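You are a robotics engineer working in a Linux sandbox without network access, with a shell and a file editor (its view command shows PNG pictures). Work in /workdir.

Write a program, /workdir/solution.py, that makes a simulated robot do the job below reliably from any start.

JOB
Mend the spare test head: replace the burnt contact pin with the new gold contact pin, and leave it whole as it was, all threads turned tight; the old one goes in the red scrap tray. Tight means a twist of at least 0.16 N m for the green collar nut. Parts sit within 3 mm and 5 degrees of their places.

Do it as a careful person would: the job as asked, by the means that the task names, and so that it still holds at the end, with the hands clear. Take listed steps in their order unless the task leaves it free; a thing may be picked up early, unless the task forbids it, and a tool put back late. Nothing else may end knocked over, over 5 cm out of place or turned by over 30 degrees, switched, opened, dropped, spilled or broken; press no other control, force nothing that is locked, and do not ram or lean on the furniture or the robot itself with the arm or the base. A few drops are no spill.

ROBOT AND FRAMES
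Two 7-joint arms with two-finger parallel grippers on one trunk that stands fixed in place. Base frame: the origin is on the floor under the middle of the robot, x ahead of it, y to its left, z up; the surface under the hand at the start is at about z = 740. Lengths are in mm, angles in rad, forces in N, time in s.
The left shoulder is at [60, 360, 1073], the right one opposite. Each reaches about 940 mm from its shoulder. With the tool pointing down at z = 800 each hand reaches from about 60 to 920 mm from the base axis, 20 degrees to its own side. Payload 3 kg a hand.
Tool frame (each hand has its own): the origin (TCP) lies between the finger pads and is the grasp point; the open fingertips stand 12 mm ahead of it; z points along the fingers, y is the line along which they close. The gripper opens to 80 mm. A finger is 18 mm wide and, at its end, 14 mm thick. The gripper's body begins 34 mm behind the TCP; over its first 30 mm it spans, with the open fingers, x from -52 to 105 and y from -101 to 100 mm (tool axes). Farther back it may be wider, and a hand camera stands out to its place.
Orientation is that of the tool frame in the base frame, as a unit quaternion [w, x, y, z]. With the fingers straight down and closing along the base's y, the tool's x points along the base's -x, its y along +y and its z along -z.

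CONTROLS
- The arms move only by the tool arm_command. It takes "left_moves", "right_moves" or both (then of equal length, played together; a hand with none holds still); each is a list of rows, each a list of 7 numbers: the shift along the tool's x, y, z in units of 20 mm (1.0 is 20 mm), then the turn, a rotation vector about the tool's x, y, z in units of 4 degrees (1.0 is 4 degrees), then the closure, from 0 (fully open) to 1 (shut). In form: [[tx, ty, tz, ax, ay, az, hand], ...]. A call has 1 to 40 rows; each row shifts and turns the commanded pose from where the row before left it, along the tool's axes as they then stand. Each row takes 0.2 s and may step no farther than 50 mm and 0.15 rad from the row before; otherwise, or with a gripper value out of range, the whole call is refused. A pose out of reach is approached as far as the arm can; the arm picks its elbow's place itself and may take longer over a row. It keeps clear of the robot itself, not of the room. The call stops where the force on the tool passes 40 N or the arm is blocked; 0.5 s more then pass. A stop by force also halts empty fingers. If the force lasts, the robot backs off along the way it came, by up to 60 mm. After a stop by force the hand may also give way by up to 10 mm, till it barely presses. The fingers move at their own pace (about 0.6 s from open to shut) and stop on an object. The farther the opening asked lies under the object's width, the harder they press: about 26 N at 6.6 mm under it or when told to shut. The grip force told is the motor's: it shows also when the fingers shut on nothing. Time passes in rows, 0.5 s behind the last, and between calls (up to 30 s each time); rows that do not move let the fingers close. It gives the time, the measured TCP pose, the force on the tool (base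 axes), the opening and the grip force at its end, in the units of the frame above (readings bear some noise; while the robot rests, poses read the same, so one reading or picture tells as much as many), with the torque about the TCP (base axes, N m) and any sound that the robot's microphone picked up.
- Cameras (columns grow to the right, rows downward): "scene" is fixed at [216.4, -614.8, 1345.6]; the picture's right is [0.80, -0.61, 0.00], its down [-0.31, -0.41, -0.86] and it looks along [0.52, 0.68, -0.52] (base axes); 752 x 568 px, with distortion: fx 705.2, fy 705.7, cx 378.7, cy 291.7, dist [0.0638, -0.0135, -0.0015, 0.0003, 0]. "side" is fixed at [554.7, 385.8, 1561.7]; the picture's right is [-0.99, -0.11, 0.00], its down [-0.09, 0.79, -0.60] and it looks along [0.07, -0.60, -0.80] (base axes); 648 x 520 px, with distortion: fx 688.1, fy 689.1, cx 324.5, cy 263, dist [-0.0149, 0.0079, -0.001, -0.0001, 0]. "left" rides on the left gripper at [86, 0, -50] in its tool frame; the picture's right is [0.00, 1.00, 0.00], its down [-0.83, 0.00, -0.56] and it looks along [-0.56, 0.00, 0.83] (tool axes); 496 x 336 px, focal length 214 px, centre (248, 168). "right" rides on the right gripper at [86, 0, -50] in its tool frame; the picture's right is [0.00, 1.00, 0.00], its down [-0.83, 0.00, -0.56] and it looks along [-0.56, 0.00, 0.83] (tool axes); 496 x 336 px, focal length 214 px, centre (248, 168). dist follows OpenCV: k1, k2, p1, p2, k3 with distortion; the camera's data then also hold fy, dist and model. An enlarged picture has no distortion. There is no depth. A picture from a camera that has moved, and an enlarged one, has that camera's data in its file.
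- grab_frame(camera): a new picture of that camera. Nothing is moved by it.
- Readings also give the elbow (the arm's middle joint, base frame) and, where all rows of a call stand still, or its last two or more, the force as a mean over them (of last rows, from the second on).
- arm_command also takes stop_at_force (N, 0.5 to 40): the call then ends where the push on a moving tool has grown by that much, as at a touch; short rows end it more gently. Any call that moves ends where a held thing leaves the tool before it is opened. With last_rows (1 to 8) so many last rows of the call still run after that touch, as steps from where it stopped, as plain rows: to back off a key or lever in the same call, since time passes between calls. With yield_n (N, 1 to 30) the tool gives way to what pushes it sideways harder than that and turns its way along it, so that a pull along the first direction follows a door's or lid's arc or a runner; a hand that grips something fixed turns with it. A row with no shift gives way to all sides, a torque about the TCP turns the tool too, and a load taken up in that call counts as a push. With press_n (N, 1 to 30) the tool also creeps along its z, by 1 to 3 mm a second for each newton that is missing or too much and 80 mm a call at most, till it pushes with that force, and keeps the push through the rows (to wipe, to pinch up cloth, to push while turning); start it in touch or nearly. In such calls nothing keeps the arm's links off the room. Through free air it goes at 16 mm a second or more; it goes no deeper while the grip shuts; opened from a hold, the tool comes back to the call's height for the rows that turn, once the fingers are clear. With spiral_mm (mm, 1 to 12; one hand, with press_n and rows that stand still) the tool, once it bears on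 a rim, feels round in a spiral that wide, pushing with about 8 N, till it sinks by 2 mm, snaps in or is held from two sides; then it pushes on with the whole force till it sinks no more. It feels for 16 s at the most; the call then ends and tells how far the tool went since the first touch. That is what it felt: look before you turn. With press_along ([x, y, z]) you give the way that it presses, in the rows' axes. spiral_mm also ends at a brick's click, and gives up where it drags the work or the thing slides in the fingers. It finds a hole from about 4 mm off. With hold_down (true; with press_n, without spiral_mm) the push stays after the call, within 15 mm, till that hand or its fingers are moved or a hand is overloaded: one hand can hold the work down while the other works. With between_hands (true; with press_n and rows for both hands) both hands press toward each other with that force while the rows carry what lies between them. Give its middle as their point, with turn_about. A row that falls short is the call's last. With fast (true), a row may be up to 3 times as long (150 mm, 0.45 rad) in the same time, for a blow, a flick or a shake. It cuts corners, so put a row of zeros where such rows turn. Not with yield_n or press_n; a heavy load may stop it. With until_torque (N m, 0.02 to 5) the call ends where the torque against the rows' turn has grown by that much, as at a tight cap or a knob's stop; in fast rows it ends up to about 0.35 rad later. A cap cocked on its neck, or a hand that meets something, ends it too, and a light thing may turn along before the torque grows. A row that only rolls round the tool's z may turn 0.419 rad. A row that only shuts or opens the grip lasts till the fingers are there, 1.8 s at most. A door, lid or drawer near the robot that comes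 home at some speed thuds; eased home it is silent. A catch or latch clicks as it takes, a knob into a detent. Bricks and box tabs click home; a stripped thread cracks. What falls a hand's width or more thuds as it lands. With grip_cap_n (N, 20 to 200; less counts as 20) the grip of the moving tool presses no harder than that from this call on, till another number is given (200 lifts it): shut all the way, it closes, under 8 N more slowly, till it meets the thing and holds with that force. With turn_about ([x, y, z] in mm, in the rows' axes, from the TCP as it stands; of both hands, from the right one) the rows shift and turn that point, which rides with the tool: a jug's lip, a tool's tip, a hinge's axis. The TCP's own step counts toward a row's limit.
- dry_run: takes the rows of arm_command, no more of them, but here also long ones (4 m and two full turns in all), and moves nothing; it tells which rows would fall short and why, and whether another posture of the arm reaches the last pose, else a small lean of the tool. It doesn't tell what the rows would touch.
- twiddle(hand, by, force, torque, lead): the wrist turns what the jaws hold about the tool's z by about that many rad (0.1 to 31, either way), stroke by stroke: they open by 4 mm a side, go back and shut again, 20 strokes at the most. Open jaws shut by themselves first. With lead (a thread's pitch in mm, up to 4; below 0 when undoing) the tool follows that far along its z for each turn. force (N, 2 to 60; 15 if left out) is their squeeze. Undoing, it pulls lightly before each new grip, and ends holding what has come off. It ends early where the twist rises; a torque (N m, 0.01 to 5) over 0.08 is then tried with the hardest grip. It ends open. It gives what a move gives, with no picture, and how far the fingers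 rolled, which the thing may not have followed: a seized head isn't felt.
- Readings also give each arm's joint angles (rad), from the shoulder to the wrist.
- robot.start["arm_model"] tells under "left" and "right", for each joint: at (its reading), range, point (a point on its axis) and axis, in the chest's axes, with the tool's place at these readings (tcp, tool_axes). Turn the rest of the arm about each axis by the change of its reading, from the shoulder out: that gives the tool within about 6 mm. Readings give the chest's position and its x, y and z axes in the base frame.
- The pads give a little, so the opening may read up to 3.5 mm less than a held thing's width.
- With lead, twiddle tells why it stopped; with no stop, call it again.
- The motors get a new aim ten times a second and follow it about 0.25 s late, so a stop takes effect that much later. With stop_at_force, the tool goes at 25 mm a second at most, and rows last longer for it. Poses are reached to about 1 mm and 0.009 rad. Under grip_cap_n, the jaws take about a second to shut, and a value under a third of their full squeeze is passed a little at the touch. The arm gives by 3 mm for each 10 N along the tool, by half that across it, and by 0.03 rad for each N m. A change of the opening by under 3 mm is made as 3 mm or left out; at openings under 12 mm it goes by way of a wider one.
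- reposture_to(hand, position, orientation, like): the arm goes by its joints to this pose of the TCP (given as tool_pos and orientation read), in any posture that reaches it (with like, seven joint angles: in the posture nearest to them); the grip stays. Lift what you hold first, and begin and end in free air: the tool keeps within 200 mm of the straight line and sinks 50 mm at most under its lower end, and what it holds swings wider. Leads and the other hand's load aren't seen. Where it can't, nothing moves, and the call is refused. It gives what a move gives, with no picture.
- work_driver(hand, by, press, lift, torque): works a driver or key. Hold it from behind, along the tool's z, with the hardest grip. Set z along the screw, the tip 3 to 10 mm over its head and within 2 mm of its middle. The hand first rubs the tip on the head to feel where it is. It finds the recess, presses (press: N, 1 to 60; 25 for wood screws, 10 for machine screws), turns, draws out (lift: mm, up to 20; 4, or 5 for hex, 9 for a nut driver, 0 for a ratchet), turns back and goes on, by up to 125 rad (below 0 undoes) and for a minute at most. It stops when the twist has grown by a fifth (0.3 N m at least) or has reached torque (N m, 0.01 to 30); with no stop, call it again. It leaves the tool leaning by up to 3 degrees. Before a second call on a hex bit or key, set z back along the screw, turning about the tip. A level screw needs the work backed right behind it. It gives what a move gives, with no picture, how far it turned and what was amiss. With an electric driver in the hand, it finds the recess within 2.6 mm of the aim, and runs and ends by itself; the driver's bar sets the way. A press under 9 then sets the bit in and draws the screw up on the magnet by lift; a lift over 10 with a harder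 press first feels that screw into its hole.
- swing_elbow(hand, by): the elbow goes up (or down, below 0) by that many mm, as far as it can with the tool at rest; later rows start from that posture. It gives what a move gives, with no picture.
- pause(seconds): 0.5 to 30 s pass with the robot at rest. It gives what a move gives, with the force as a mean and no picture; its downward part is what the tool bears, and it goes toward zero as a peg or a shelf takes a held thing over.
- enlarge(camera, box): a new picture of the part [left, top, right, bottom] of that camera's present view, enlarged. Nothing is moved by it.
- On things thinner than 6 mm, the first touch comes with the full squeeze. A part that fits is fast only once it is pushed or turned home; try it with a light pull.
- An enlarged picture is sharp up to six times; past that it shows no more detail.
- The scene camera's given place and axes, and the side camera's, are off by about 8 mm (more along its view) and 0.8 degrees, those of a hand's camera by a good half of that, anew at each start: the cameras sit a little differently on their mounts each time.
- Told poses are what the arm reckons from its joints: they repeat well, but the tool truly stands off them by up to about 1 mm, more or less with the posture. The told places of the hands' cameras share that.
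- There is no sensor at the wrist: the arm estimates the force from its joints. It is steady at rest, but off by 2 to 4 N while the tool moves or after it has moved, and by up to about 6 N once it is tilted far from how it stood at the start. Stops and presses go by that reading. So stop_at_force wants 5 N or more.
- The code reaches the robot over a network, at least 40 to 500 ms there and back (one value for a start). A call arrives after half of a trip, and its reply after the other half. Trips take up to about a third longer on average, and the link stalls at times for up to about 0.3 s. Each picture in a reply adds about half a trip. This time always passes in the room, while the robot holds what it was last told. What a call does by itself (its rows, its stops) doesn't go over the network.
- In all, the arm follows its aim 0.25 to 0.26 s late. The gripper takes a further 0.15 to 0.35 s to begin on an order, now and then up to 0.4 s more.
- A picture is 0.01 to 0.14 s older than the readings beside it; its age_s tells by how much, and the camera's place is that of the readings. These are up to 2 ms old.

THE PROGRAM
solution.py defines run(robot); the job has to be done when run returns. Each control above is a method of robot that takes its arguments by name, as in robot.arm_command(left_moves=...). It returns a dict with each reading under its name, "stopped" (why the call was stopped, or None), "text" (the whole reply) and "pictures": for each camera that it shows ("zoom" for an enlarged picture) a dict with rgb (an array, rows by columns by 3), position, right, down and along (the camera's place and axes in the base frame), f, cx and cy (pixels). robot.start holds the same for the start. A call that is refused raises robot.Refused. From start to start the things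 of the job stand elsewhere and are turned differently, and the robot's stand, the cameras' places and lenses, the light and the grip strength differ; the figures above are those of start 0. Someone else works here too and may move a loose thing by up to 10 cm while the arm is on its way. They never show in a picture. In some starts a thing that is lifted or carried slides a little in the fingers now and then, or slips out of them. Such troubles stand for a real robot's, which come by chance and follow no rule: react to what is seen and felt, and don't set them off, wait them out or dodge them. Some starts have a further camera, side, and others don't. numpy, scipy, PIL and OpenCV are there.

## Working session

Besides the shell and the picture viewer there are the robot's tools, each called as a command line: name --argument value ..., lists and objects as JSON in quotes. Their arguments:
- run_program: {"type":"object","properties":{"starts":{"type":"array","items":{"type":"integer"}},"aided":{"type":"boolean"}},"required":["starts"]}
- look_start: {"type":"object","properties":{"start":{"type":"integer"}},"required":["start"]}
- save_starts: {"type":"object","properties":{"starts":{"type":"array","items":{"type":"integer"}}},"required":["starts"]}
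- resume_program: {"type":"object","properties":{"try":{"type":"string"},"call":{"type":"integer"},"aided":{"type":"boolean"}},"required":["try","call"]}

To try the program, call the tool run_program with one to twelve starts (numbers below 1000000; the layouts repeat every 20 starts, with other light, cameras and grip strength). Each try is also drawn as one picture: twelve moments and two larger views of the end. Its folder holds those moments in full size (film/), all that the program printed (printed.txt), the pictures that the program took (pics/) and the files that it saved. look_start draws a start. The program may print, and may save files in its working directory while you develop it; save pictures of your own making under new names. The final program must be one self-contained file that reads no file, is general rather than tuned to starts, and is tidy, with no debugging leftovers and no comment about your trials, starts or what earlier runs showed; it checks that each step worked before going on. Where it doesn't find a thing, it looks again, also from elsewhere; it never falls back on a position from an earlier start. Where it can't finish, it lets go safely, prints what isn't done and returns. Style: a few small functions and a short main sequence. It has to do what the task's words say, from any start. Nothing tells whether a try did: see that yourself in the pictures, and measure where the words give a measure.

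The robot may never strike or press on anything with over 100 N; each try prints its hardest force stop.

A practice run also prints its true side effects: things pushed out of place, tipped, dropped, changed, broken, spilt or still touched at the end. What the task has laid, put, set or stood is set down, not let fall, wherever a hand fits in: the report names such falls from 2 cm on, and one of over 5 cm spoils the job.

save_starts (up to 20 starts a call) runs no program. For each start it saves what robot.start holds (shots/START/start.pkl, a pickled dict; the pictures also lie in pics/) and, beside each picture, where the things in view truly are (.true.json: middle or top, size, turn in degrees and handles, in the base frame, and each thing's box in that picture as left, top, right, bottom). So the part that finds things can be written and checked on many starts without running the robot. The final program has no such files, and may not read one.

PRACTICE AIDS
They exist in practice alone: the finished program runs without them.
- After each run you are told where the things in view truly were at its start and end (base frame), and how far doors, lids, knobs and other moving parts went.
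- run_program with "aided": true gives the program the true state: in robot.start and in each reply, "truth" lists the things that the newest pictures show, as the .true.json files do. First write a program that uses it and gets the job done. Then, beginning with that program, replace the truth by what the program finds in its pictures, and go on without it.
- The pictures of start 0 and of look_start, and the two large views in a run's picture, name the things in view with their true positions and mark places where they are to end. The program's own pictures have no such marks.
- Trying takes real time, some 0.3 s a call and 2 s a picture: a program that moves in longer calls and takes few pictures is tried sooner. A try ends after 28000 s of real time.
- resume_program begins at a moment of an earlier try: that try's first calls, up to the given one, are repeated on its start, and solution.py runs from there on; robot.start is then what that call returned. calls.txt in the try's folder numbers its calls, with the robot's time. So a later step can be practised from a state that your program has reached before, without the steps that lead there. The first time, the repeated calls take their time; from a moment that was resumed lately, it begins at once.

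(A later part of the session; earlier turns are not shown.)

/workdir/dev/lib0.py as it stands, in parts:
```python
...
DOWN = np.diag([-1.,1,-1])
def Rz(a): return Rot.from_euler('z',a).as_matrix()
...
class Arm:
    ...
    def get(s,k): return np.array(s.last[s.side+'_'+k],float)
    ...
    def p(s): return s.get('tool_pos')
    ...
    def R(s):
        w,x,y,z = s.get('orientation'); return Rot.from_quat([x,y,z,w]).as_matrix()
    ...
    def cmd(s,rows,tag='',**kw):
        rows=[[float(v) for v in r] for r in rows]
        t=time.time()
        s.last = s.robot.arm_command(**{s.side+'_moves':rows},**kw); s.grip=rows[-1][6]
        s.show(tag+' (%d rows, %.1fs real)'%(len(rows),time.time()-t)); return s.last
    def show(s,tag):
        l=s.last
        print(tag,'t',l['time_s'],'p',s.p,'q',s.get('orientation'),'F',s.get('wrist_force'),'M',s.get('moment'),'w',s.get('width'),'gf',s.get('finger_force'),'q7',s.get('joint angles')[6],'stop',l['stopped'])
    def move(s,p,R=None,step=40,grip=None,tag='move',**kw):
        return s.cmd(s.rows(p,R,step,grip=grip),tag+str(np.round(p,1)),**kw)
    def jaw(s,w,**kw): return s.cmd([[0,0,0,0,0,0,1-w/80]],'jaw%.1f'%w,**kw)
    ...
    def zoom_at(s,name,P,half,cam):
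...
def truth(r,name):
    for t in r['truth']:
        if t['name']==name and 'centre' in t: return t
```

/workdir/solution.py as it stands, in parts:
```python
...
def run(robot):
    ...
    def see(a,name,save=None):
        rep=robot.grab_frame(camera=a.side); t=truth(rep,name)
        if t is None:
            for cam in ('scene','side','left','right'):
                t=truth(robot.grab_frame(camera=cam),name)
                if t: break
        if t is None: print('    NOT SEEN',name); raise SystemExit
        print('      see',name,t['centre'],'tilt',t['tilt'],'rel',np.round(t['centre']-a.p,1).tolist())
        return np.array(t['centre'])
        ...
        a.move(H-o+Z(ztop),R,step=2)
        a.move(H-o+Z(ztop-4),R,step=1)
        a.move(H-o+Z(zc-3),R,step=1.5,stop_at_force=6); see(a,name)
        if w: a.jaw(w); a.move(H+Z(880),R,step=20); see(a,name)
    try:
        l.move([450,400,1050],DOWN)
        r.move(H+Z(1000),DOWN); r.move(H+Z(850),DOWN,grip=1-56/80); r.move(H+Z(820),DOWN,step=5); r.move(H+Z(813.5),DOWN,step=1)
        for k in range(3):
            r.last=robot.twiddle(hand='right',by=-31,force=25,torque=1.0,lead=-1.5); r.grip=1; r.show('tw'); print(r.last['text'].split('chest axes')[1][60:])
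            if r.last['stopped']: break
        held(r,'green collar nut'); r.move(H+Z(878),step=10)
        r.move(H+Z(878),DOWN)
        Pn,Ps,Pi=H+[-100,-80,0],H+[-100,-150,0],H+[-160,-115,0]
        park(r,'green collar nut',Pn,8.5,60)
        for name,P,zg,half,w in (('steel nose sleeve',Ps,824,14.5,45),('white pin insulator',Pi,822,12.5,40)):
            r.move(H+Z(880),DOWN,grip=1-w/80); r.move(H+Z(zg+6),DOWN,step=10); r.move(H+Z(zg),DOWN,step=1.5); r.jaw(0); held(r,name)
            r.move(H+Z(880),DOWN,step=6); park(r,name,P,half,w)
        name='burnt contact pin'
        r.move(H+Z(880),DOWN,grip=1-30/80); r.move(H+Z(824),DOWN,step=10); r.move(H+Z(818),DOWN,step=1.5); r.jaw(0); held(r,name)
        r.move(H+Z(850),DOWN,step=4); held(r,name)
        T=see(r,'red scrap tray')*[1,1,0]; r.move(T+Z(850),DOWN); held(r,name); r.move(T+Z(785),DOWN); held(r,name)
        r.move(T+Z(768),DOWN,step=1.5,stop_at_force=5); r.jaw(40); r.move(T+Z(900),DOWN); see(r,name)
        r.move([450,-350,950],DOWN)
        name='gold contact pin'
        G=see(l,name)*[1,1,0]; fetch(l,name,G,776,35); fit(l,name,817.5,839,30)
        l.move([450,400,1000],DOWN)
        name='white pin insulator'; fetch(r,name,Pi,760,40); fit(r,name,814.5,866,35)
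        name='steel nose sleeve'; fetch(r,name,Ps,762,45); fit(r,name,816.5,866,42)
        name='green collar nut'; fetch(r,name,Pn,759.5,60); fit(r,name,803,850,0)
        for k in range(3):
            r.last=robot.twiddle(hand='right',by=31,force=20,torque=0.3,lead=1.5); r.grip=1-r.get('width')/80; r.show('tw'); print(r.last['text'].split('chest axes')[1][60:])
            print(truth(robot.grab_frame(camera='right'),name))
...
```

View /workdir/runs/010_start0/film.png

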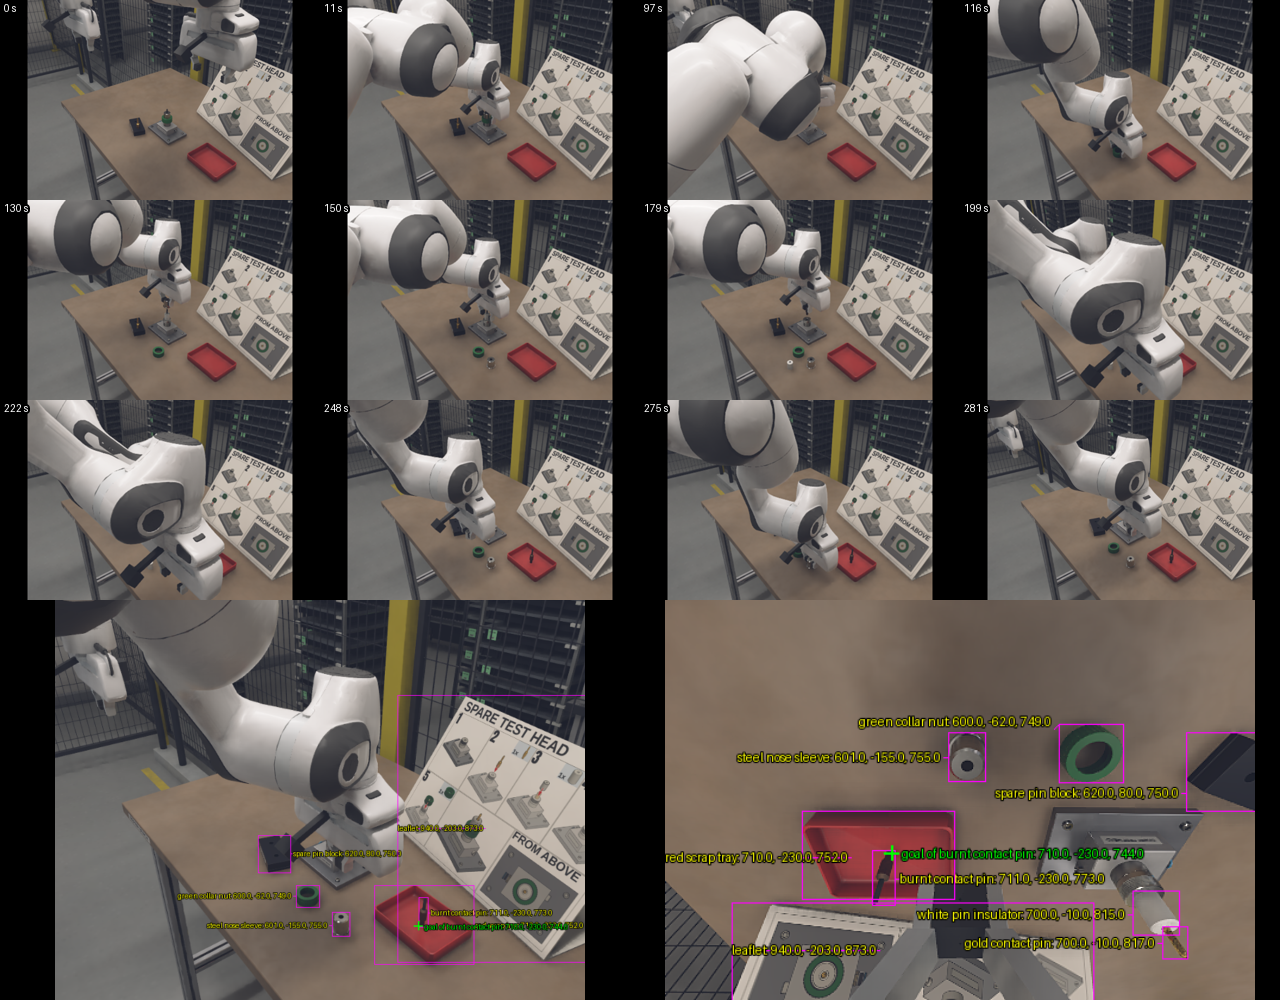

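```bash
cd /workdir; cat > dev/ortho.py <<'EOF'
import pickle,json,glob,numpy as np,cv2
def proj(c,P):
    d=P-c['position']; z=d@c['along']; x=d@c['right']/z; y=d@c['down']/z
    if 'dist' in c:
        k1,k2,p1,p2,k3=c['dist']; r2=x*x+y*y; k=1+k1*r2+k2*r2*r2
        x,y=x*k+2*p1*x*y+p2*(r2+2*x*x), y*k+p1*(r2+2*y*y)+2*p2*x*y
    u=np.where(z>0,c['cx']+c['f']*x,-9); v=c['cy']+c.get('fy',c['f'])*y
    return u.astype('f4'),v.astype('f4')
tiles=[]
for i in range(20):
    s=pickle.load(open(f'shots/{i}/start.pkl','rb'))
    H=[t for f in glob.glob(f'shots/{i}/pics/*.true.json') for t in json.load(open(f))['things'] if t['name']=='green collar nut'][0]['centre']
    X,Y=np.meshgrid(H[0]+np.arange(350,-350,-2.5),H[1]+np.arange(500,-500,-2.5),indexing='ij')
    P=np.dstack([X,Y,X*0+740]); c=s['pictures']['scene']
    im=cv2.remap(c['rgb'],*proj(c,P),cv2.INTER_LINEAR)
    for x in (-100,-200): cv2.line(im,(0,int((350-x)/2.5)),(400,int((350-x)/2.5)),(255,255,0),1)
    cv2.putText(im,f'{i} {H[:2]}',(2,14),0,0.5,(0,255,255),1)
    tiles.append(im)
cv2.imwrite('/tmp/a.png',np.vstack([np.hstack(tiles[k*5:k*5+5]) for k in range(4)])[...,::-1])
EOF
python3 dev/ortho.py
```

```text
(no output)
```

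View /tmp/a.png

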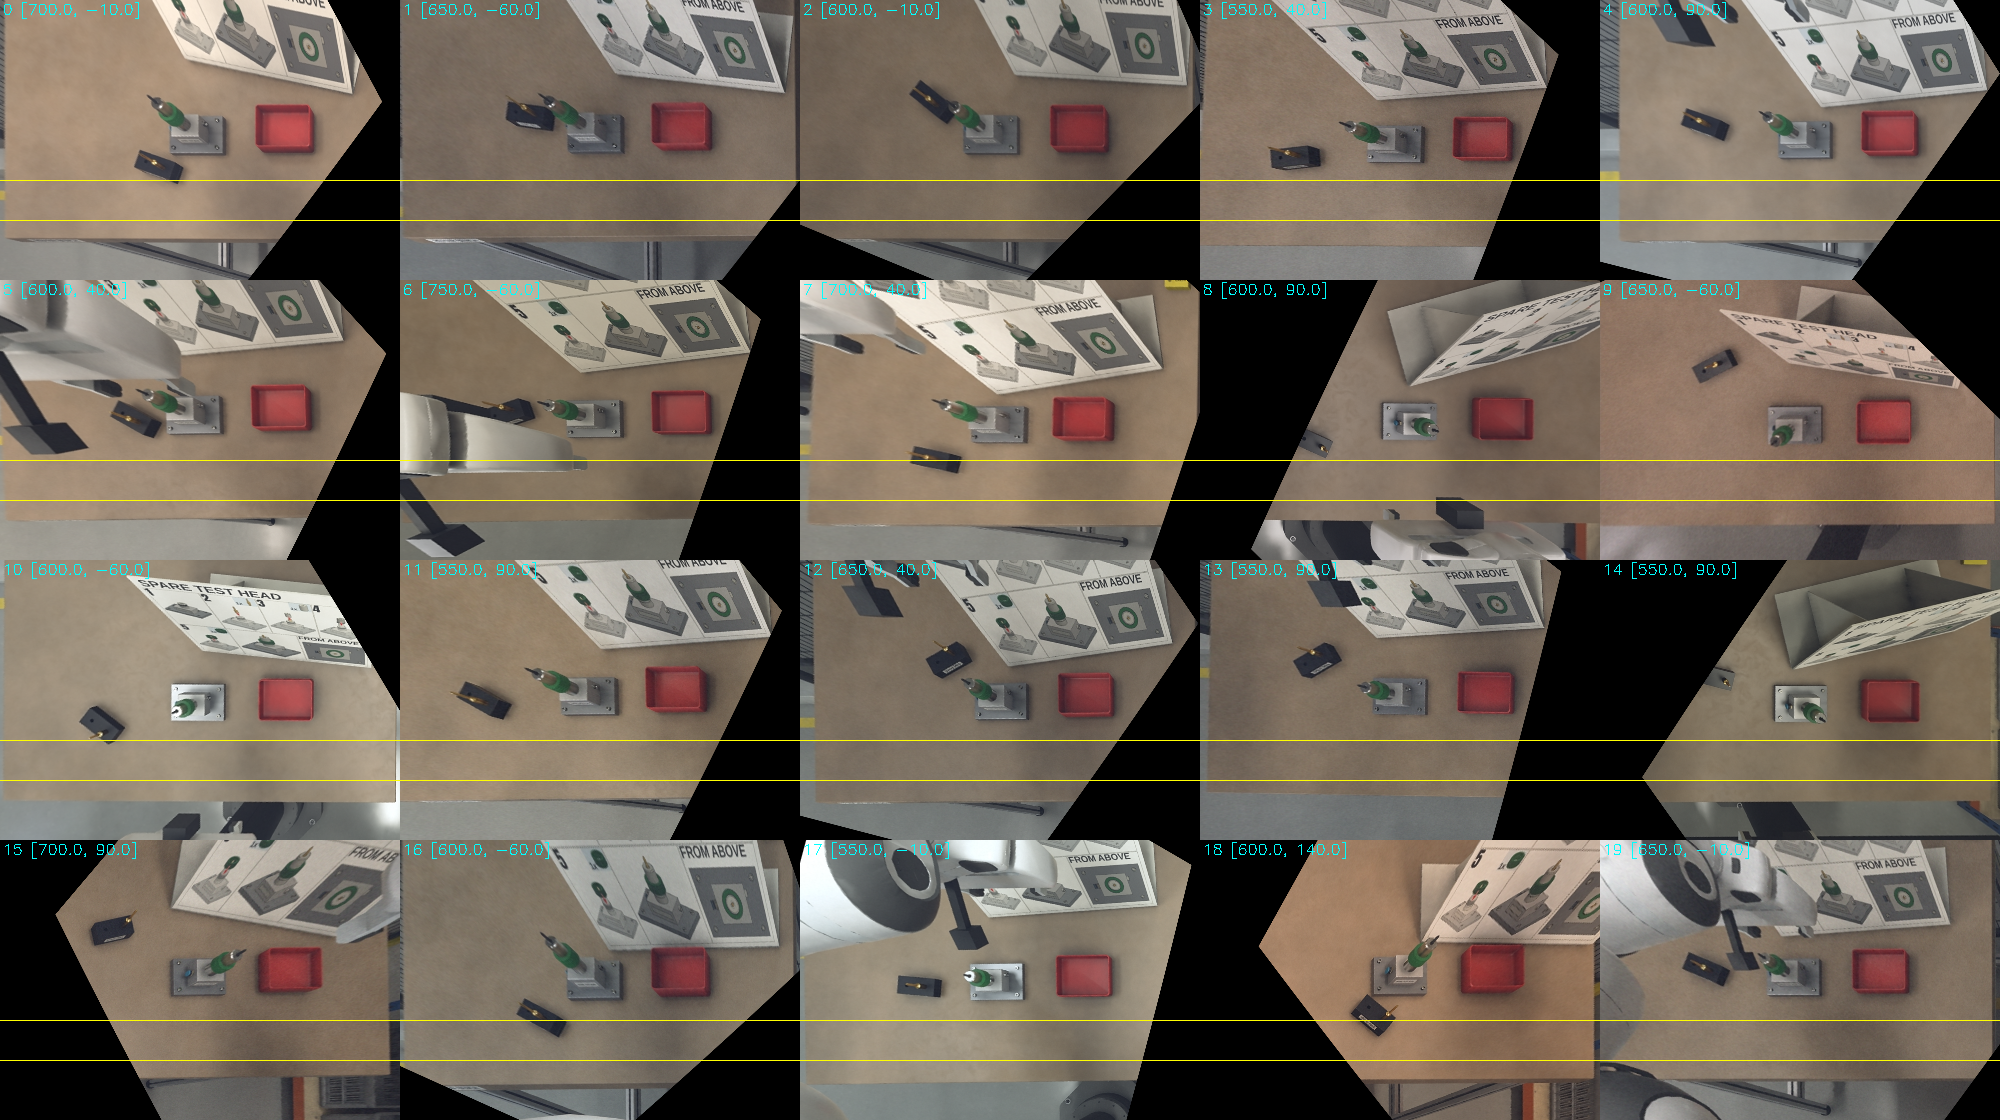

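```bash
cd /workdir; cat > dev/e7.py <<'EOF'
import pickle
def run(robot):
    r=Arm(robot,'right'); l=Arm(robot,'left'); DATA=[]
    def quiet(a):
        def show(tag):
            print('%-28s'%tag[:28],a.side[0],a.last['time_s'],a.p.tolist(),np.round(Rot.from_matrix(a.R@DOWN.T).as_rotvec()*1000).astype(int).tolist(),'F',a.get('wrist_force').tolist(),'Mz',a.get('moment')[2],'w',a.get('width'),str(a.last['stopped'] or '')[:70])
        a.show=show
    quiet(r); quiet(l)
    H=np.array(truth(robot.start,'green collar nut')['centre'])*[1,1,0]
    Z=lambda z:np.array([0,0,z])
    def shot(a,tag,P=None,half=32):
        if P is None: rep=robot.grab_frame(camera=a.side); pic=rep['pictures'][a.side]
        else:
            d=a.R.T@(np.array(P)-a.p)-[86,0,-50]; z=d@[-.56,0,.83]; u=248+214*d[1]/z; v=168+214*(d@[-.83,0,-.56])/z; h=max(28,214*half/z)
            u=np.clip(u,1.476*h,496-1.476*h); v=np.clip(v,h,336-h)
            rep=robot.enlarge(camera=a.side,box=[int(u-1.476*h),int(v-h),int(u+1.476*h),int(v+h)]); pic=rep['pictures']['zoom']
        DATA.append(dict(tag=tag,side=a.side,pic=pic,p=a.p,R=a.R,truth=rep['truth'],w=a.get('width'),rp=rep.get(a.side+'_tool_pos')))
        return rep
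    def see(a,name,tag,P=None,half=32):
        rep=shot(a,tag+':'+name,P,half); t=truth(rep,name)
        if t is None:
            t=truth(shot(a,'wide:'+name),name)
        if t is None:
            for cam in ('scene','side','left','right'):
                t=truth(robot.grab_frame(camera=cam),name)
                if t: break
        if t is None: print('    NOT SEEN',name); raise SystemExit
        print('      see',tag,name,t['centre'],'tilt',t['tilt'],'rel',np.round(t['centre']-a.p,1).tolist())
        a.tilt=t['tilt']
        return np.array(t['centre'])
    class Lost(Exception): pass
    def held(a,name):
        if a.get('width')<5:
            print('LOST',name); robot.pause(seconds=2); c=see(a,name,'lost'); a.zoom_at('lost%d'%len(DATA),c,100,'scene'); raise Lost
        return see(a,name,'held',a.p+Z(-5),30)-a.p
    def park(a,name,P,half,w):
        a.move(P+Z(a.p[2]),DOWN); a.move(P+Z(780),DOWN); o=held(a,name)
        a.move(P+Z(740+half-o[2]-4),DOWN,step=1.5,stop_at_force=5); a.jaw(w); a.move(P+Z(880),DOWN)
    def fetch(a,name,P,zg,w,R=DOWN):
        a.move(P+[-20,0,900],R,grip=1-w/80); P=see(a,name,'wide')*[1,1,0]
        for k in range(3):
            a.move(P+Z(zg+48),R); Q=see(a,name,'near',P+Z(zg-5),35)*[1,1,0]
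            if a.tilt>20: print('LYING'); raise SystemExit
            d=np.linalg.norm(P-Q); P=Q
            if d<5: break
            print('MOVED',d)
        a.move(P+Z(zg+6),R,step=8); a.move(P+Z(zg),R,step=1.5); a.jaw(0)
        held(a,name); a.move(P+Z(885),R,step=15); held(a,name)
    def fit(a,name,zc,ztop,w,R=DOWN):
        a.move(H+Z(885),R); o=held(a,name); o[1]=0; shot(a,'target:'+name,H+Z(815))
        a.move(H-o+Z(ztop),R,step=2)
        a.move(H-o+Z(ztop-4),R,step=1)
        a.move(H-o+Z(zc-3),R,step=1.5,stop_at_force=6)
        if a.p[2]+o[2]>zc+(8 if 'nut' in name else 3):
            a.cmd([[0,0,0,0,0,0,1]]*3,'spiral',press_n=8,spiral_mm=3)
        if w: a.jaw(w); a.move(H+Z(880),R,step=20); see(a,name,'seated',H+Z(815))
    def put(a,name,P,zg,w,zc,ztop,w2):
        for k in range(3):
            try: fetch(a,name,P,zg,w); fit(a,name,zc,ztop,w2); return
            except Lost: P=see(a,name,'wide')*[1,1,0]
        raise SystemExit
    def calib(a,s):
        for yaw,off,z in ((0,(-90,s*60),980),(0,(-40,0),920),(70,(-20,0),890),(0,(0,0),880),(-70,(-20,0),890)):
            a.move(H+[*off,z],Rz(np.radians(yaw))@DOWN)
            if z>950: shot(a,'survey')
            shot(a,'calib',H+Z(815),35)
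    try:
        r.move([450,-400,1050],DOWN); l.move([450,250,1050],DOWN); calib(l,1)
        l.move([450,400,1050],DOWN); calib(r,-1)
        r.move(H+Z(880),DOWN); r.move(H+Z(850),DOWN,grip=1-56/80); r.move(H+Z(820),DOWN,step=5); r.move(H+Z(813.5),DOWN,step=1)
        for k in range(3):
            r.last=robot.twiddle(hand='right',by=-31,force=25,torque=1.0,lead=-1.5); r.grip=1; r.show('tw'); print(r.last['text'].split('chest axes')[1][60:].replace('\n',' '))
            if r.last['stopped']: break
        Pn,Ps,Pi=H+[-115,-250,0],H+[-115,-160,0],H+[-115,-70,0]
        for name,P,zg,half,w in (('green collar nut',Pn,819,8.5,60),('steel nose sleeve',Ps,824,14.5,45),('white pin insulator',Pi,822,12.5,40),('burnt contact pin',None,818,0,30)):
            for k in range(3):
                try:
                    if k or 'nut' not in name:
                        r.move(H+Z(880),DOWN,grip=1-w/80); c=see(r,name,'seated',H+Z(815))
                        if r.tilt>20: print('LYING'); raise SystemExit
                        if np.linalg.norm((c-H)[:2])>5: fetch(r,name,c*[1,1,0],c[2]+8,w)
                        else: r.move(H+Z(zg+6),DOWN,step=10); r.move(H+Z(zg),DOWN,step=1.5); r.jaw(0)
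                    r.move(r.p*[1,1,0]+Z(880),step=6); held(r,name)
                    if P is not None: park(r,name,P,half,w)
                    else:
                        T=see(r,'red scrap tray','wide')*[1,1,0]; r.move(T+Z(850),DOWN); T=see(r,'red scrap tray','wide')*[1,1,0];  r.move(T+Z(785),DOWN); held(r,name)
                        r.move(T+Z(768),DOWN,step=1.5,stop_at_force=5); r.jaw(40); r.move(T+Z(900),DOWN); see(r,name,'wide')
                    break
                except Lost: pass
        r.move([450,-350,950],DOWN)
        name='gold contact pin'
        G=see(l,name,'wide')*[1,1,0]; put(l,name,G,776,35,817.5,839,30)
        l.move([450,400,1000],DOWN)
        put(r,'white pin insulator',Pi,760,40,814.5,866,35)
        put(r,'steel nose sleeve',Ps,762,45,816.5,866,42)
        name='green collar nut'; put(r,name,Pn,759.5,60,803,850,0)
        for k in range(3):
            r.last=robot.twiddle(hand='right',by=31,force=20,torque=0.3,lead=1.5); r.grip=1-r.get('width')/80; r.show('tw'); print(r.last['text'].split('chest axes')[1][60:].replace('\n',' '))
            print(truth(robot.grab_frame(camera='right'),name))
            if r.last['stopped']: break
        r.move(H+Z(890),step=20); see(r,name,'seated',H+Z(815))
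    except SystemExit: pass
    finally: pickle.dump(DATA,open('data.pkl','wb'))
EOF
cat dev/lib0.py dev/e7.py > solution.py
```

```text
(no output)
```

run_program --starts '[1,3,10,15]' --aided true

```text
start 1: the program ran to its end; ended at 428 s after 163 calls; force stops 0; side effects: none; picture: runs/011_start1/film.png
truly, at the start (base frame, mm): gold contact pin middle [687.0, 71.0, 775.0], turned -98.0 degrees; steel nose sleeve middle [650.0, -60.0, 817.0], turned -90.0 degrees; green collar nut middle [650.0, -60.0, 803.0], turned -90.0 degrees; burnt contact pin middle [650.0, -60.0, 817.0], turned -90.0 degrees; red scrap tray top [660.0, -280.0, 744.0], turned -90.0 degrees; spare pin block middle [690.0, 93.0, 750.0], turned -98.0 degrees; red scrap tray middle [660.0, -280.0, 752.0], turned -90.0 degrees; leaflet middle [871.0, -329.0, 873.0], turned -97.0 degrees
truly, at the end (base frame, mm): gold contact pin middle [650.0, -60.0, 817.0], turned -99.0 degrees; white pin insulator middle [651.0, -60.0, 815.0], turned -90.0 degrees; steel nose sleeve middle [650.0, -60.0, 817.0], turned -91.0 degrees; green collar nut middle [650.0, -60.0, 803.0], turned 88.0 degrees; burnt contact pin middle [659.0, -280.0, 773.0], turned -91.0 degrees; red scrap tray top [660.0, -280.0, 744.0], turned -90.0 degrees; spare pin block middle [690.0, 93.0, 750.0], turned -98.0 degrees; red scrap tray middle [660.0, -280.0, 752.0], turned -90.0 degrees; leaflet middle [871.0, -329.0, 873.0], turned -97.0 degrees
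l nose sleeve [651.0, -60.0, 817.0] tilt 0 rel [1.2, -0.7, -61.5]
move[ 515. -310.  900.] (8 r r 309.2 [513.8, -309.8, 899.1] [4, 0, 2] F [-0.1, 0.8, 0.0] Mz -0.13 w 59.9 
      see wide green collar nut [536.0, -311.0, 749.0] tilt 0 rel [22.2, -1.2, -150.1]
move[ 536.  -311.   807.5] ( r 310.8 [536.5, -311.1, 808.0] [0, 4, 0] F [-0.6, -0.4, 0.9] Mz -0.14 w 59.9 
      see near green collar nut [536.0, -311.0, 749.0] tilt 0 rel [-0.5, 0.1, -59.0]
move[ 536.  -311.   765.5] ( r 312.9 [535.6, -311.1, 765.0] [0, 2, 0] F [-0.2, 0.0, 0.9] Mz -0.01 w 59.9 
move[ 536.  -311.   759.5] ( r 314.5 [536.0, -311.1, 759.6] [-4, -2, -6] F [-0.1, 0.7, 0.6] Mz 0.04 w 59.9 
jaw0.0 (1 rows, 2.1s real)   r 316.8 [536.0, -311.2, 759.6] [-4, -2, -6] F [-0.2, 0.6, 0.5] Mz 0.02 w 39.5 
      see held green collar nut [536.0, -311.0, 749.0] tilt 0 rel [0.0, 0.2, -10.6]
move[ 536. -311.  885.] (9 r r 319.6 [535.5, -311.1, 884.9] [2, 0, 4] F [-0.1, 0.0, 0.2] Mz -0.17 w 39.5 
      see held green collar nut [535.0, -311.0, 874.0] tilt 0 rel [-0.5, 0.1, -10.9]
move[650. -60. 885.] (7 rows r 322.0 [651.1, -60.9, 884.6] [2, 0, 2] F [-0.9, -0.8, -0.7] Mz -0.08 w 39.5 
      see held green collar nut [650.0, -60.0, 874.0] tilt 0 rel [-1.1, 0.9, -10.6]
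move[651.1 -60.  860.6] (13  r 325.8 [650.5, -59.3, 862.0] [2, 0, -6] F [-0.3, -0.1, 1.0] Mz 0.06 w 39.5 
move[651.1 -60.  856.6] (6 r r 327.7 [651.2, -59.3, 856.6] [-4, -8, 4] F [-0.2, 0.0, 0.6] Mz 0.07 w 39.5 
move[651.1 -60.  810.6] (31  r 334.1 [650.8, -60.0, 818.3] [0, 0, -6] F [-0.2, -0.2, 0.9] Mz -0.19 w 39.2 stopped in row 28 (right hand): the force on the tool changed by as mu
tw                           r 399.5 [649.8, -59.7, 814.1] [18, -7, -1765] F [-0.4, 0.9, 1.0] Mz -0.12 w 59.4 
s rolled: 17.453 strokes: 7
{'name': 'green collar nut', 'centre': [650.0, -60.0, 803.0], 'size': [40.0, 40.0, 17.0], 'yaw': 168.0, 'tilt': 0, 'foot_top_z': [795.0, 812.0]}
tw                           r 425.9 [649.7, -60.2, 813.9] [0, -10, 509] F [-0.1, -0.1, -1.1] Mz -0.18 w 60.5 the twist at the wrist rose to the torque asked for
s rolled: 1.518 strokes: 3 stopped: the twist at the wrist rose to the torque asked for
{'name': 'green collar nut', 'centre': [650.0, -60.0, 803.0], 'size': [40.0, 40.0, 17.0], 'yaw': 88.0, 'tilt': 0, 'foot_top_z': [794.0, 811.0]}
move[650. -60. 890.] (4 rows r 427.7 [649.8, -59.7, 889.4] [0, -10, 509] F [1.1, 0.5, 0.5] Mz -0.05 w 60.5 
      see seated green collar nut [650.0, -60.0, 803.0] tilt 0 rel [0.2, -0.3, -86.4]

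start 3: the program ran to its end; ended at 471 s after 173 calls; force stops 0; side effects: none; picture: runs/011_start3/film.png
truly, at the start (base frame, mm): gold contact pin middle [516.0, 255.0, 775.0], turned -83.0 degrees; steel nose sleeve middle [550.0, 40.0, 817.0], turned -90.0 degrees; green collar nut middle [550.0, 40.0, 803.0], turned -90.0 degrees; burnt contact pin middle [550.0, 40.0, 817.0], turned -90.0 degrees; red scrap tray top [560.0, -180.0, 744.0], turned -90.0 degrees; spare pin block middle [513.0, 277.0, 750.0], turned -83.0 degrees; leaflet middle [773.0, -111.0, 873.0], turned -85.0 degrees; red scrap tray middle [560.0, -180.0, 752.0], turned -90.0 degrees
truly, at the end (base frame, mm): gold contact pin middle [550.0, 40.0, 817.0], turned -82.0 degrees; white pin insulator middle [550.0, 41.0, 815.0], turned -126.0 degrees; steel nose sleeve middle [550.0, 40.0, 817.0], turned -107.0 degrees; green collar nut middle [550.0, 40.0, 803.0], turned 88.0 degrees; burnt contact pin middle [560.0, -180.0, 773.0], turned -102.0 degrees; red scrap tray top [560.0, -180.0, 744.0], turned -90.0 degrees; red scrap tray middle [560.0, -180.0, 752.0], turned -90.0 degrees; leaflet middle [773.0, -111.0, 873.0], turned -85.0 degrees; spare pin block middle [513.0, 277.0, 750.0], turned -83.0 degrees

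      see seated steel nose sleeve [550.0, 41.0, 817.0] tilt 0 rel [0.2, 1.5, -63.6]
move[ 415. -210.  900.] (8 r r 349.7 [416.0, -211.1, 900.0] [4, -6, 2] F [0.5, 2.3, -1.0] Mz -0.07 w 59.8 
      see wide green collar nut [436.0, -210.0, 749.0] tilt 0 rel [20.0, 1.1, -151.0]
move[ 436.  -210.   807.5] ( r 351.6 [435.5, -209.6, 807.7] [-10, 0, 2] F [-1.8, 0.6, 0.3] Mz 0.07 w 59.8 
      see near green collar nut [436.0, -210.0, 749.0] tilt 0 rel [0.5, -0.4, -58.7]
move[ 436.  -210.   765.5] ( r 354.0 [436.1, -210.5, 765.3] [-2, -2, 2] F [0.7, 0.4, 0.1] Mz 0.36 w 59.8 
move[ 436.  -210.   759.5] ( r 355.7 [436.8, -210.2, 760.1] [2, 6, 2] F [0.5, 0.7, -0.5] Mz 0.2 w 59.8 
jaw0.0 (1 rows, 2.1s real)   r 357.6 [436.7, -210.2, 760.1] [2, 6, 2] F [0.9, 0.5, -0.7] Mz 0.19 w 39.1 
      see held green collar nut [436.0, -210.0, 749.0] tilt 0 rel [-0.7, 0.2, -11.1]
move[ 436. -210.  885.] (9 r r 360.6 [435.1, -210.6, 884.7] [4, -2, -4] F [-0.4, -0.1, -0.5] Mz -0.17 w 39.1 
      see held green collar nut [434.0, -210.0, 873.0] tilt 0 rel [-1.1, 0.6, -11.7]
move[550.  40. 885.] (7 rows r 363.4 [550.5, 40.5, 884.5] [2, -4, -4] F [-0.1, 0.5, -0.5] Mz -0.02 w 39.1 
      see held green collar nut [549.0, 41.0, 873.0] tilt 0 rel [-1.5, 0.5, -11.5]
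move[551.5  40.  861.5] (12  r 367.4 [551.3, 40.0, 862.4] [-2, 0, 4] F [-0.4, 1.1, 0.4] Mz 0.15 w 39.1 
move[551.5  40.  857.5] (5 r r 369.2 [551.4, 40.0, 857.4] [-2, 0, 4] F [0.9, 0.3, 0.3] Mz 0.18 w 39.1 
move[551.5  40.  811.5] (31  r 375.4 [551.1, 39.6, 818.8] [-2, 0, -6] F [0.1, 0.5, 0.9] Mz 0.22 w 39.1 stopped in row 27 (right hand): the force on the tool changed by as mu
tw                           r 441.5 [549.6, 39.1, 814.9] [13, -4, -1579] F [-2.0, 0.2, 0.2] Mz 0.04 w 60.5 
s rolled: 17.279 strokes: 7
{'name': 'green collar nut', 'centre': [550.0, 40.0, 803.0], 'size': [40.0, 40.0, 17.0], 'yaw': 180.0, 'tilt': 0, 'foot_top_z': [795.0, 812.0]}
tw                           r 468.1 [549.2, 39.3, 814.9] [0, -14, 707] F [-0.4, 0.2, -1.0] Mz 0.06 w 60.5 the twist at the wrist rose to the torque asked for
s rolled: 1.501 strokes: 3 stopped: the twist at the wrist rose to the torque asked for
{'name': 'green collar nut', 'centre': [550.0, 40.0, 803.0], 'size': [40.0, 40.0, 17.0], 'yaw': 88.0, 'tilt': 0, 'foot_top_z': [794.0, 811.0]}
move[550.  40. 890.] (4 rows r 470.2 [549.7, 39.9, 889.8] [0, -16, 707] F [-1.3, 0.2, -0.8] Mz 0.04 w 60.5 
      see seated green collar nut [550.0, 40.0, 803.0] tilt 0 rel [0.3, 0.1, -86.8]

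start 10: the program ran to its end; ended at 436 s after 163 calls; force stops 0; side effects: none; picture: runs/011_start10/film.png
truly, at the start (base frame, mm): gold contact pin middle [530.0, 156.0, 775.0], turned -128.0 degrees; steel nose sleeve middle [600.0, -60.0, 817.0], turned -90.0 degrees; green collar nut middle [600.0, -60.0, 803.0], turned -90.0 degrees; burnt contact pin middle [600.0, -60.0, 817.0], turned -90.0 degrees; red scrap tray top [610.0, -280.0, 744.0], turned -90.0 degrees; red scrap tray middle [610.0, -280.0, 752.0], turned -90.0 degrees; spare pin block middle [544.0, 173.0, 750.0], turned -128.0 degrees; leaflet middle [803.0, -287.0, 873.0], turned -95.0 degrees
truly, at the end (base frame, mm): gold contact pin middle [600.0, -60.0, 817.0], turned -127.0 degrees; white pin insulator middle [601.0, -60.0, 815.0], turned -91.0 degrees; steel nose sleeve middle [600.0, -60.0, 817.0], turned -90.0 degrees; green collar nut middle [600.0, -60.0, 803.0], turned 89.0 degrees; burnt contact pin middle [610.0, -280.0, 773.0], turned -89.0 degrees; red scrap tray top [610.0, -280.0, 744.0], turned -90.0 degrees; red scrap tray middle [610.0, -280.0, 752.0], turned -90.0 degrees; spare pin block middle [544.0, 173.0, 750.0], turned -128.0 degrees; leaflet middle [803.0, -287.0, 873.0], turned -95.0 degrees
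e seated steel nose sleeve [601.0, -60.0, 817.0] tilt 0 rel [2.4, 0.9, -62.5]
move[ 465. -310.  900.] (8 r r 313.1 [466.0, -310.4, 900.3] [0, -6, -2] F [0.1, 1.7, -0.8] Mz 0.03 w 59.8 
      see wide green collar nut [486.0, -310.0, 749.0] tilt 0 rel [20.0, 0.4, -151.3]
move[ 486.  -310.   807.5] ( r 314.6 [485.4, -309.4, 807.9] [-8, 4, 6] F [-0.4, 1.6, 0.7] Mz 0.07 w 59.8 
      see near green collar nut [486.0, -310.0, 749.0] tilt 0 rel [0.6, -0.6, -58.9]
move[ 486.  -310.   765.5] ( r 316.8 [486.0, -309.6, 765.0] [6, 2, -4] F [-0.3, -0.6, 2.0] Mz 0.09 w 59.8 
move[ 486.  -310.   759.5] ( r 318.3 [486.6, -310.2, 760.0] [-2, -2, -4] F [-1.0, 0.4, 2.0] Mz 0.02 w 59.8 
jaw0.0 (1 rows, 1.7s real)   r 320.1 [486.5, -310.3, 759.6] [-2, -4, 4] F [-0.7, -0.3, 2.8] Mz 0.06 w 39.1 
      see held green collar nut [486.0, -310.0, 749.0] tilt 0 rel [-0.5, 0.3, -10.6]
move[ 486. -310.  885.] (9 r r 322.9 [485.4, -310.6, 883.7] [0, -4, -6] F [0.5, 0.1, -0.9] Mz 0.04 w 39.1 
      see held green collar nut [485.0, -310.0, 874.0] tilt 0 rel [-0.4, 0.6, -9.7]
move[600. -60. 885.] (7 rows r 325.2 [599.5, -59.4, 885.2] [0, 4, 2] F [-0.6, -1.1, -0.6] Mz 0.02 w 39.1 
      see held green collar nut [599.0, -59.0, 874.0] tilt 0 rel [-0.5, 0.4, -11.2]
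move[600.5 -60.  861.2] (13  r 329.0 [601.1, -59.3, 862.3] [2, 2, 2] F [2.2, 1.7, 0.6] Mz 0.15 w 39.1 
move[600.5 -60.  857.2] (6 r r 330.9 [600.3, -59.9, 857.4] [2, 4, 2] F [1.8, 2.5, 2.5] Mz 0.05 w 39.1 
move[600.5 -60.  811.2] (31  r 337.1 [600.7, -60.1, 818.2] [0, -4, 2] F [1.3, 0.9, 1.4] Mz 0.13 w 39.1 stopped in row 28 (right hand): the force on the tool changed by as mu
tw                           r 406.1 [601.1, -59.3, 815.0] [-2, 11, -1749] F [0.4, -0.6, 0.5] Mz -0.05 w 60.4 
s rolled: 17.453 strokes: 7
{'name': 'green collar nut', 'centre': [600.0, -60.0, 803.0], 'size': [40.0, 40.0, 17.0], 'yaw': 169.0, 'tilt': 0, 'foot_top_z': [795.0, 812.0]}
tw                           r 433.9 [600.8, -60.4, 814.4] [4, 12, -287] F [-0.4, 0.7, 0.7] Mz 0.02 w 60.4 the twist at the wrist rose to the torque asked for
s rolled: 1.239 strokes: 3 stopped: the twist at the wrist rose to the torque asked for
{'name': 'green collar nut', 'centre': [600.0, -60.0, 803.0], 'size': [40.0, 40.0, 17.0], 'yaw': 89.0, 'tilt': 0, 'foot_top_z': [794.0, 811.0]}
move[600. -60. 890.] (4 rows r 435.7 [599.9, -59.9, 890.0] [4, 12, -287] F [-1.2, 1.0, 0.8] Mz 0.12 w 60.4 
      see seated green collar nut [600.0, -60.0, 803.0] tilt 0 rel [0.1, -0.1, -87.0]

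start 15: the program ran to its end; ended at 417 s after 163 calls; force stops 0; side effects: none; picture: runs/011_start15/film.png
truly, at the start (base frame, mm): gold contact pin middle [821.0, 285.0, 775.0], turned -78.0 degrees; steel nose sleeve middle [700.0, 90.0, 817.0], turned -90.0 degrees; green collar nut middle [700.0, 90.0, 803.0], turned -90.0 degrees; burnt contact pin middle [700.0, 90.0, 817.0], turned -90.0 degrees; red scrap tray top [710.0, -130.0, 744.0], turned -90.0 degrees; red scrap tray middle [710.0, -130.0, 752.0], turned -90.0 degrees
truly, at the end (base frame, mm): gold contact pin middle [700.0, 90.0, 817.0], turned -78.0 degrees; white pin insulator middle [700.0, 90.0, 815.0], turned -91.0 degrees; steel nose sleeve middle [700.0, 90.0, 817.0], turned -90.0 degrees; green collar nut middle [700.0, 90.0, 803.0], turned 74.0 degrees; red scrap tray top [710.0, -130.0, 744.0], turned -90.0 degrees; red scrap tray middle [710.0, -130.0, 752.0], turned -90.0 degrees; leaflet middle [931.0, -71.0, 873.0], turned -101.0 degrees; spare pin block middle [816.0, 307.0, 750.0], turned -78.0 degrees
    see seated steel nose sleeve [701.0, 90.0, 817.0] tilt 0 rel [1.5, 0.8, -62.7]
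move[ 565. -160.  900.] (8 r r 299.7 [565.2, -159.8, 899.5] [2, -8, 4] F [-1.2, -0.1, -0.6] Mz -0.08 w 59.8 
      see wide green collar nut [585.0, -161.0, 749.0] tilt 0 rel [19.8, -1.2, -150.5]
move[ 585.  -161.   807.5] ( r 301.1 [585.2, -161.0, 808.0] [-2, 4, 4] F [1.0, 0.9, 1.2] Mz 0.04 w 59.8 
      see near green collar nut [585.0, -161.0, 749.0] tilt 0 rel [-0.2, 0.0, -59.0]
move[ 585.  -161.   765.5] ( r 303.2 [585.3, -161.1, 764.3] [-2, 4, -6] F [-1.6, 0.6, 0.7] Mz 0.06 w 59.8 
move[ 585.  -161.   759.5] ( r 304.6 [585.2, -161.0, 760.1] [2, -4, 4] F [-1.3, -1.5, 0.0] Mz 0.12 w 59.8 
jaw0.0 (1 rows, 1.7s real)   r 306.4 [585.2, -161.0, 760.1] [2, -4, 2] F [-1.3, -1.5, 0.2] Mz 0.11 w 38.5 
      see held green collar nut [585.0, -161.0, 749.0] tilt 0 rel [-0.2, 0.0, -11.1]
move[ 585. -161.  885.] (9 r r 309.0 [584.5, -161.0, 884.8] [-2, 2, 4] F [-0.6, -1.8, -3.6] Mz -0.04 w 38.5 
      see held green collar nut [585.0, -161.0, 873.0] tilt 0 rel [0.5, 0.0, -11.8]
move[700.  90. 885.] (7 rows r 311.3 [701.7, 88.5, 886.5] [0, 0, -6] F [-0.6, 1.0, 0.9] Mz -0.04 w 38.4 
      see held green collar nut [702.0, 89.0, 873.0] tilt 0 rel [0.3, 0.5, -13.5]
move[699.7  90.  863.5] (12  r 314.7 [699.0, 89.7, 863.5] [4, 0, 0] F [-3.2, -0.6, -0.4] Mz 0.12 w 38.4 
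move[699.7  90.  859.5] (5 r r 316.4 [699.4, 90.7, 858.9] [4, 2, 0] F [-0.4, -1.3, -0.9] Mz -0.05 w 38.4 
move[699.7  90.  813.5] (31  r 322.7 [700.0, 90.1, 819.1] [-4, -4, 0] F [0.5, 0.2, 1.3] Mz -0.01 w 38.2 stopped in row 29 (right hand): the force on the tool changed by as mu
tw                           r 387.8 [700.0, 90.5, 815.8] [6, 9, -1233] F [0.4, -0.4, -1.4] Mz 0.05 w 58.3 
s rolled: 16.93 strokes: 6
{'name': 'green collar nut', 'centre': [700.0, 90.0, 803.0], 'size': [40.0, 40.0, 17.0], 'yaw': -176.0, 'tilt': 0, 'foot_top_z': [795.0, 812.0]}
tw                           r 415.1 [700.5, 90.0, 815.8] [8, 0, 505] F [-0.8, -0.2, -1.3] Mz 0.0 w 58.3 the twist at the wrist rose to the torque asked for
s rolled: 2.304 strokes: 3 stopped: the twist at the wrist rose to the torque asked for
{'name': 'green collar nut', 'centre': [700.0, 90.0, 803.0], 'size': [40.0, 40.0, 17.0], 'yaw': 74.0, 'tilt': 0, 'foot_top_z': [794.0, 811.0]}
move[700.  90. 890.] (4 rows r 416.7 [699.4, 89.9, 890.2] [10, -2, 505] F [-1.7, -0.8, 0.0] Mz 0.0 w 58.3 
      see seated green collar nut [700.0, 90.0, 803.0] tilt 0 rel [0.6, 0.1, -87.2]
```

```bash
cd /workdir; ls runs
```

```text
002_start0
003_start0
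004_start0
005_start0
006_start0
007_start0
008_start0
009_start0
010_start0
011_start1
011_start10
011_start15
011_start3
```

```bash
cd /workdir; for s in 1 3 10 15; do echo == $s; grep -E -B3 -A3 "LOST|MOVED|LYING" runs/011_start$s/printed.txt | cut -c1-160; grep -E "^spiral|see held" runs/011_start$s/printed.txt | sed 's/.*see held//' | cut -c1-120 | awk '{printf "%s | ", $0} END {print ""}' | sed 's/\[[0-9. ,-]*\] tilt/t/g; s/green collar//g; s/steel nose//g; s/white pin//g; s/contact pin//g'; done
```

```text
== 1
  nut t 1 rel [0.8, 0.4, -10.8] |   nut t 1 rel [0.5, 0.6, -11.6] |   sleeve t 0 rel [-0.4, 0.4, -7.3] |   sleeve t 0 rel [0.1, -1.0, -7.3] |   insulator t 0 rel [-0.1, 0.0, -7.0] |   insulator t 0 rel [-0.2, -0.5, -6.6] |  burnt  t 0 rel [-0.8, -0.1, -0.5] |  burnt  t 0 rel [-0.9, -0.3, 0.1] |  gold  t 1 rel [-0.3, 0.0, 0.4] |  gold  t 1 rel [0.1, -0.3, -0.5] |  gold  t 1 rel [-0.6, -1.0, -0.2] |   insulator t 0 rel [0.4, -0.1, -6.9] |   insulator t 0 rel [0.9, 0.8, -6.8] |   insulator t 1 rel [0.4, 0.0, -7.8] |   sleeve t 0 rel [-0.3, -0.4, -6.1] |   sleeve t 0 rel [0.1, -0.2, -6.6] |   sleeve t 1 rel [-0.8, -0.6, -7.8] |   nut t 0 rel [0.0, 0.2, -10.6] |   nut t 0 rel [-0.5, 0.1, -10.9] |   nut t 0 rel [-1.1, 0.9, -10.6] | 
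== 3
move[550.  40. 824.] (5 rows r 173.3 [550.3, 39.9, 824.7] [6, -6, 4] F [-0.4, 1.0, 0.2] Mz -0.02 w 45.2 
jaw0.0 (1 rows, 1.8s real)   r 175.2 [549.6, 40.5, 824.0] [0, -4, 4] F [-0.3, 1.8, 0.9] Mz 0.01 w 24.5 
move[549.6  40.5 880. ] (10  r 177.9 [549.3, 39.9, 879.6] [0, -4, 2] F [-0.7, -0.4, -1.0] Mz -0.36 w 0.0 stopped in row 10 (right hand): the held thing left the
LOST steel nose sleeve
      see lost steel nose sleeve [550.0, 40.0, 817.0] tilt 0 rel [0.7, 0.1, -62.6]
move[550.  40. 880.] (1 rows r 183.7 [549.9, 39.9, 879.6] [0, -4, 4] F [0.5, 1.0, -1.1] Mz -0.23 w 45.2 
      see seated steel nose sleeve [550.0, 40.0, 817.0] tilt 0 rel [0.1, 0.1, -62.6]
  nut t 1 rel [-0.1, -0.3, -12.2] |   nut t 1 rel [1.6, -0.4, -12.5] |   sleeve t 0 rel [0.1, -0.1, -7.4] |   sleeve t 1 rel [1.0, 0.7, -6.8] |   insulator t 0 rel [0.1, 0.2, -7.7] |   insulator t 0 rel [-0.4, 0.7, -7.6] |  burnt  t 0 rel [0.4, 0.6, -0.1] |  burnt  t 0 rel [0.4, 0.4, -0.3] |  gold  t 0 rel [-0.6, -0.3, -0.3] |  gold  t 0 rel [-0.7, -0.5, 0.5] |  gold  t 0 rel [-0.8, -0.4, 0.1] |   insulator t 0 rel [-0.6, 0.6, -7.0] |   insulator t 0 rel [-0.9, 0.0, -7.6] |   insulator t 0 rel [-0.2, 0.1, -7.2] |   sleeve t 0 rel [-0.7, 0.4, -7.4] |   sleeve t 0 rel [-0.2, -0.3, -8.0] |   sleeve t 0 rel [-1.0, -0.2, -8.1] |   nut t 0 rel [-0.7, 0.2, -11.1] |   nut t 0 rel [-1.1, 0.6, -11.7] |   nut t 0 rel [-1.5, 0.5, -11.5] | 
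== 10
  nut t 1 rel [0.3, 0.6, -10.3] |   nut t 1 rel [0.1, 0.7, -9.6] |   sleeve t 0 rel [-1.3, 0.4, -8.2] |   sleeve t 1 rel [-0.7, -0.2, -8.1] |   insulator t 0 rel [-0.6, -0.3, -6.3] |   insulator t 1 rel [-0.4, -0.1, -6.6] |  burnt  t 0 rel [-0.6, -0.4, -1.1] |  burnt  t 0 rel [-0.4, -0.3, -0.6] |  gold  t 0 rel [0.2, 0.0, -0.1] |  gold  t 1 rel [0.9, 0.0, -0.2] |  gold  t 0 rel [0.1, -0.8, 0.2] |   insulator t 0 rel [-0.2, 0.0, -7.4] |   insulator t 0 rel [0.1, 0.0, -8.3] |   insulator t 0 rel [-0.2, -0.1, -8.4] |   sleeve t 0 rel [0.3, 0.2, -6.6] |   sleeve t 0 rel [1.0, 0.5, -7.1] |   sleeve t 0 rel [-0.1, 0.2, -7.6] |   nut t 0 rel [-0.5, 0.3, -10.6] |   nut t 0 rel [-0.4, 0.6, -9.7] |   nut t 0 rel [-0.5, 0.4, -11.2] | 
== 15
  nut t 1 rel [0.3, 0.1, -11.3] |   nut t 1 rel [0.0, -0.2, -10.9] |   sleeve t 0 rel [1.4, -1.0, -7.9] |   sleeve t 0 rel [0.5, -0.2, -8.2] |   insulator t 0 rel [-0.2, -0.2, -7.7] |   insulator t 0 rel [-0.2, -0.6, -7.7] |  burnt  t 0 rel [0.2, -0.2, -0.6] |  burnt  t 0 rel [0.3, -0.4, -0.2] |  gold  t 1 rel [0.0, 1.3, -0.1] |  gold  t 1 rel [-0.8, 1.2, 0.2] |  gold  t 1 rel [-0.5, 0.2, -0.9] |   insulator t 0 rel [0.4, -0.4, -7.1] |   insulator t 0 rel [0.0, 0.0, -6.9] |   insulator t 1 rel [0.1, 0.2, -7.8] |   sleeve t 0 rel [-0.1, -0.5, -6.5] |   sleeve t 0 rel [0.2, 0.2, -7.3] |   sleeve t 0 rel [-0.5, 0.3, -7.5] |   nut t 0 rel [-0.2, 0.0, -11.1] |   nut t 0 rel [0.5, 0.0, -11.8] |   nut t 0 rel [0.3, 0.5, -13.5] | 
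```

```bash
cd /workdir; cat > dev/showdata.py <<'EOF'
import sys,pickle,re,cv2,numpy as np
D=pickle.load(open(sys.argv[1],'rb')); pat=sys.argv[2]; w=int(sys.argv[3]) if len(sys.argv)>3 else 330; cols=1980//w
t=[]
for i,d in enumerate(D):
    if re.search(pat,d['tag']):
        im=cv2.resize(d['pic']['rgb'],(w,w*336//496),interpolation=cv2.INTER_AREA); cv2.putText(im,f"{i} {d['tag']}",(2,12),0,0.45,(255,255,0),1); t.append(im)
while len(t)%cols: t.append(t[0]*0)
cv2.imwrite('/tmp/a.png',np.vstack([np.hstack(t[k:k+cols]) for k in range(0,len(t),cols)])[...,::-1])
EOF
python3 dev/showdata.py runs/011_start10/data.pkl 'survey|calib|near|wide|target|seated' 330
```

```text
(no output)
```

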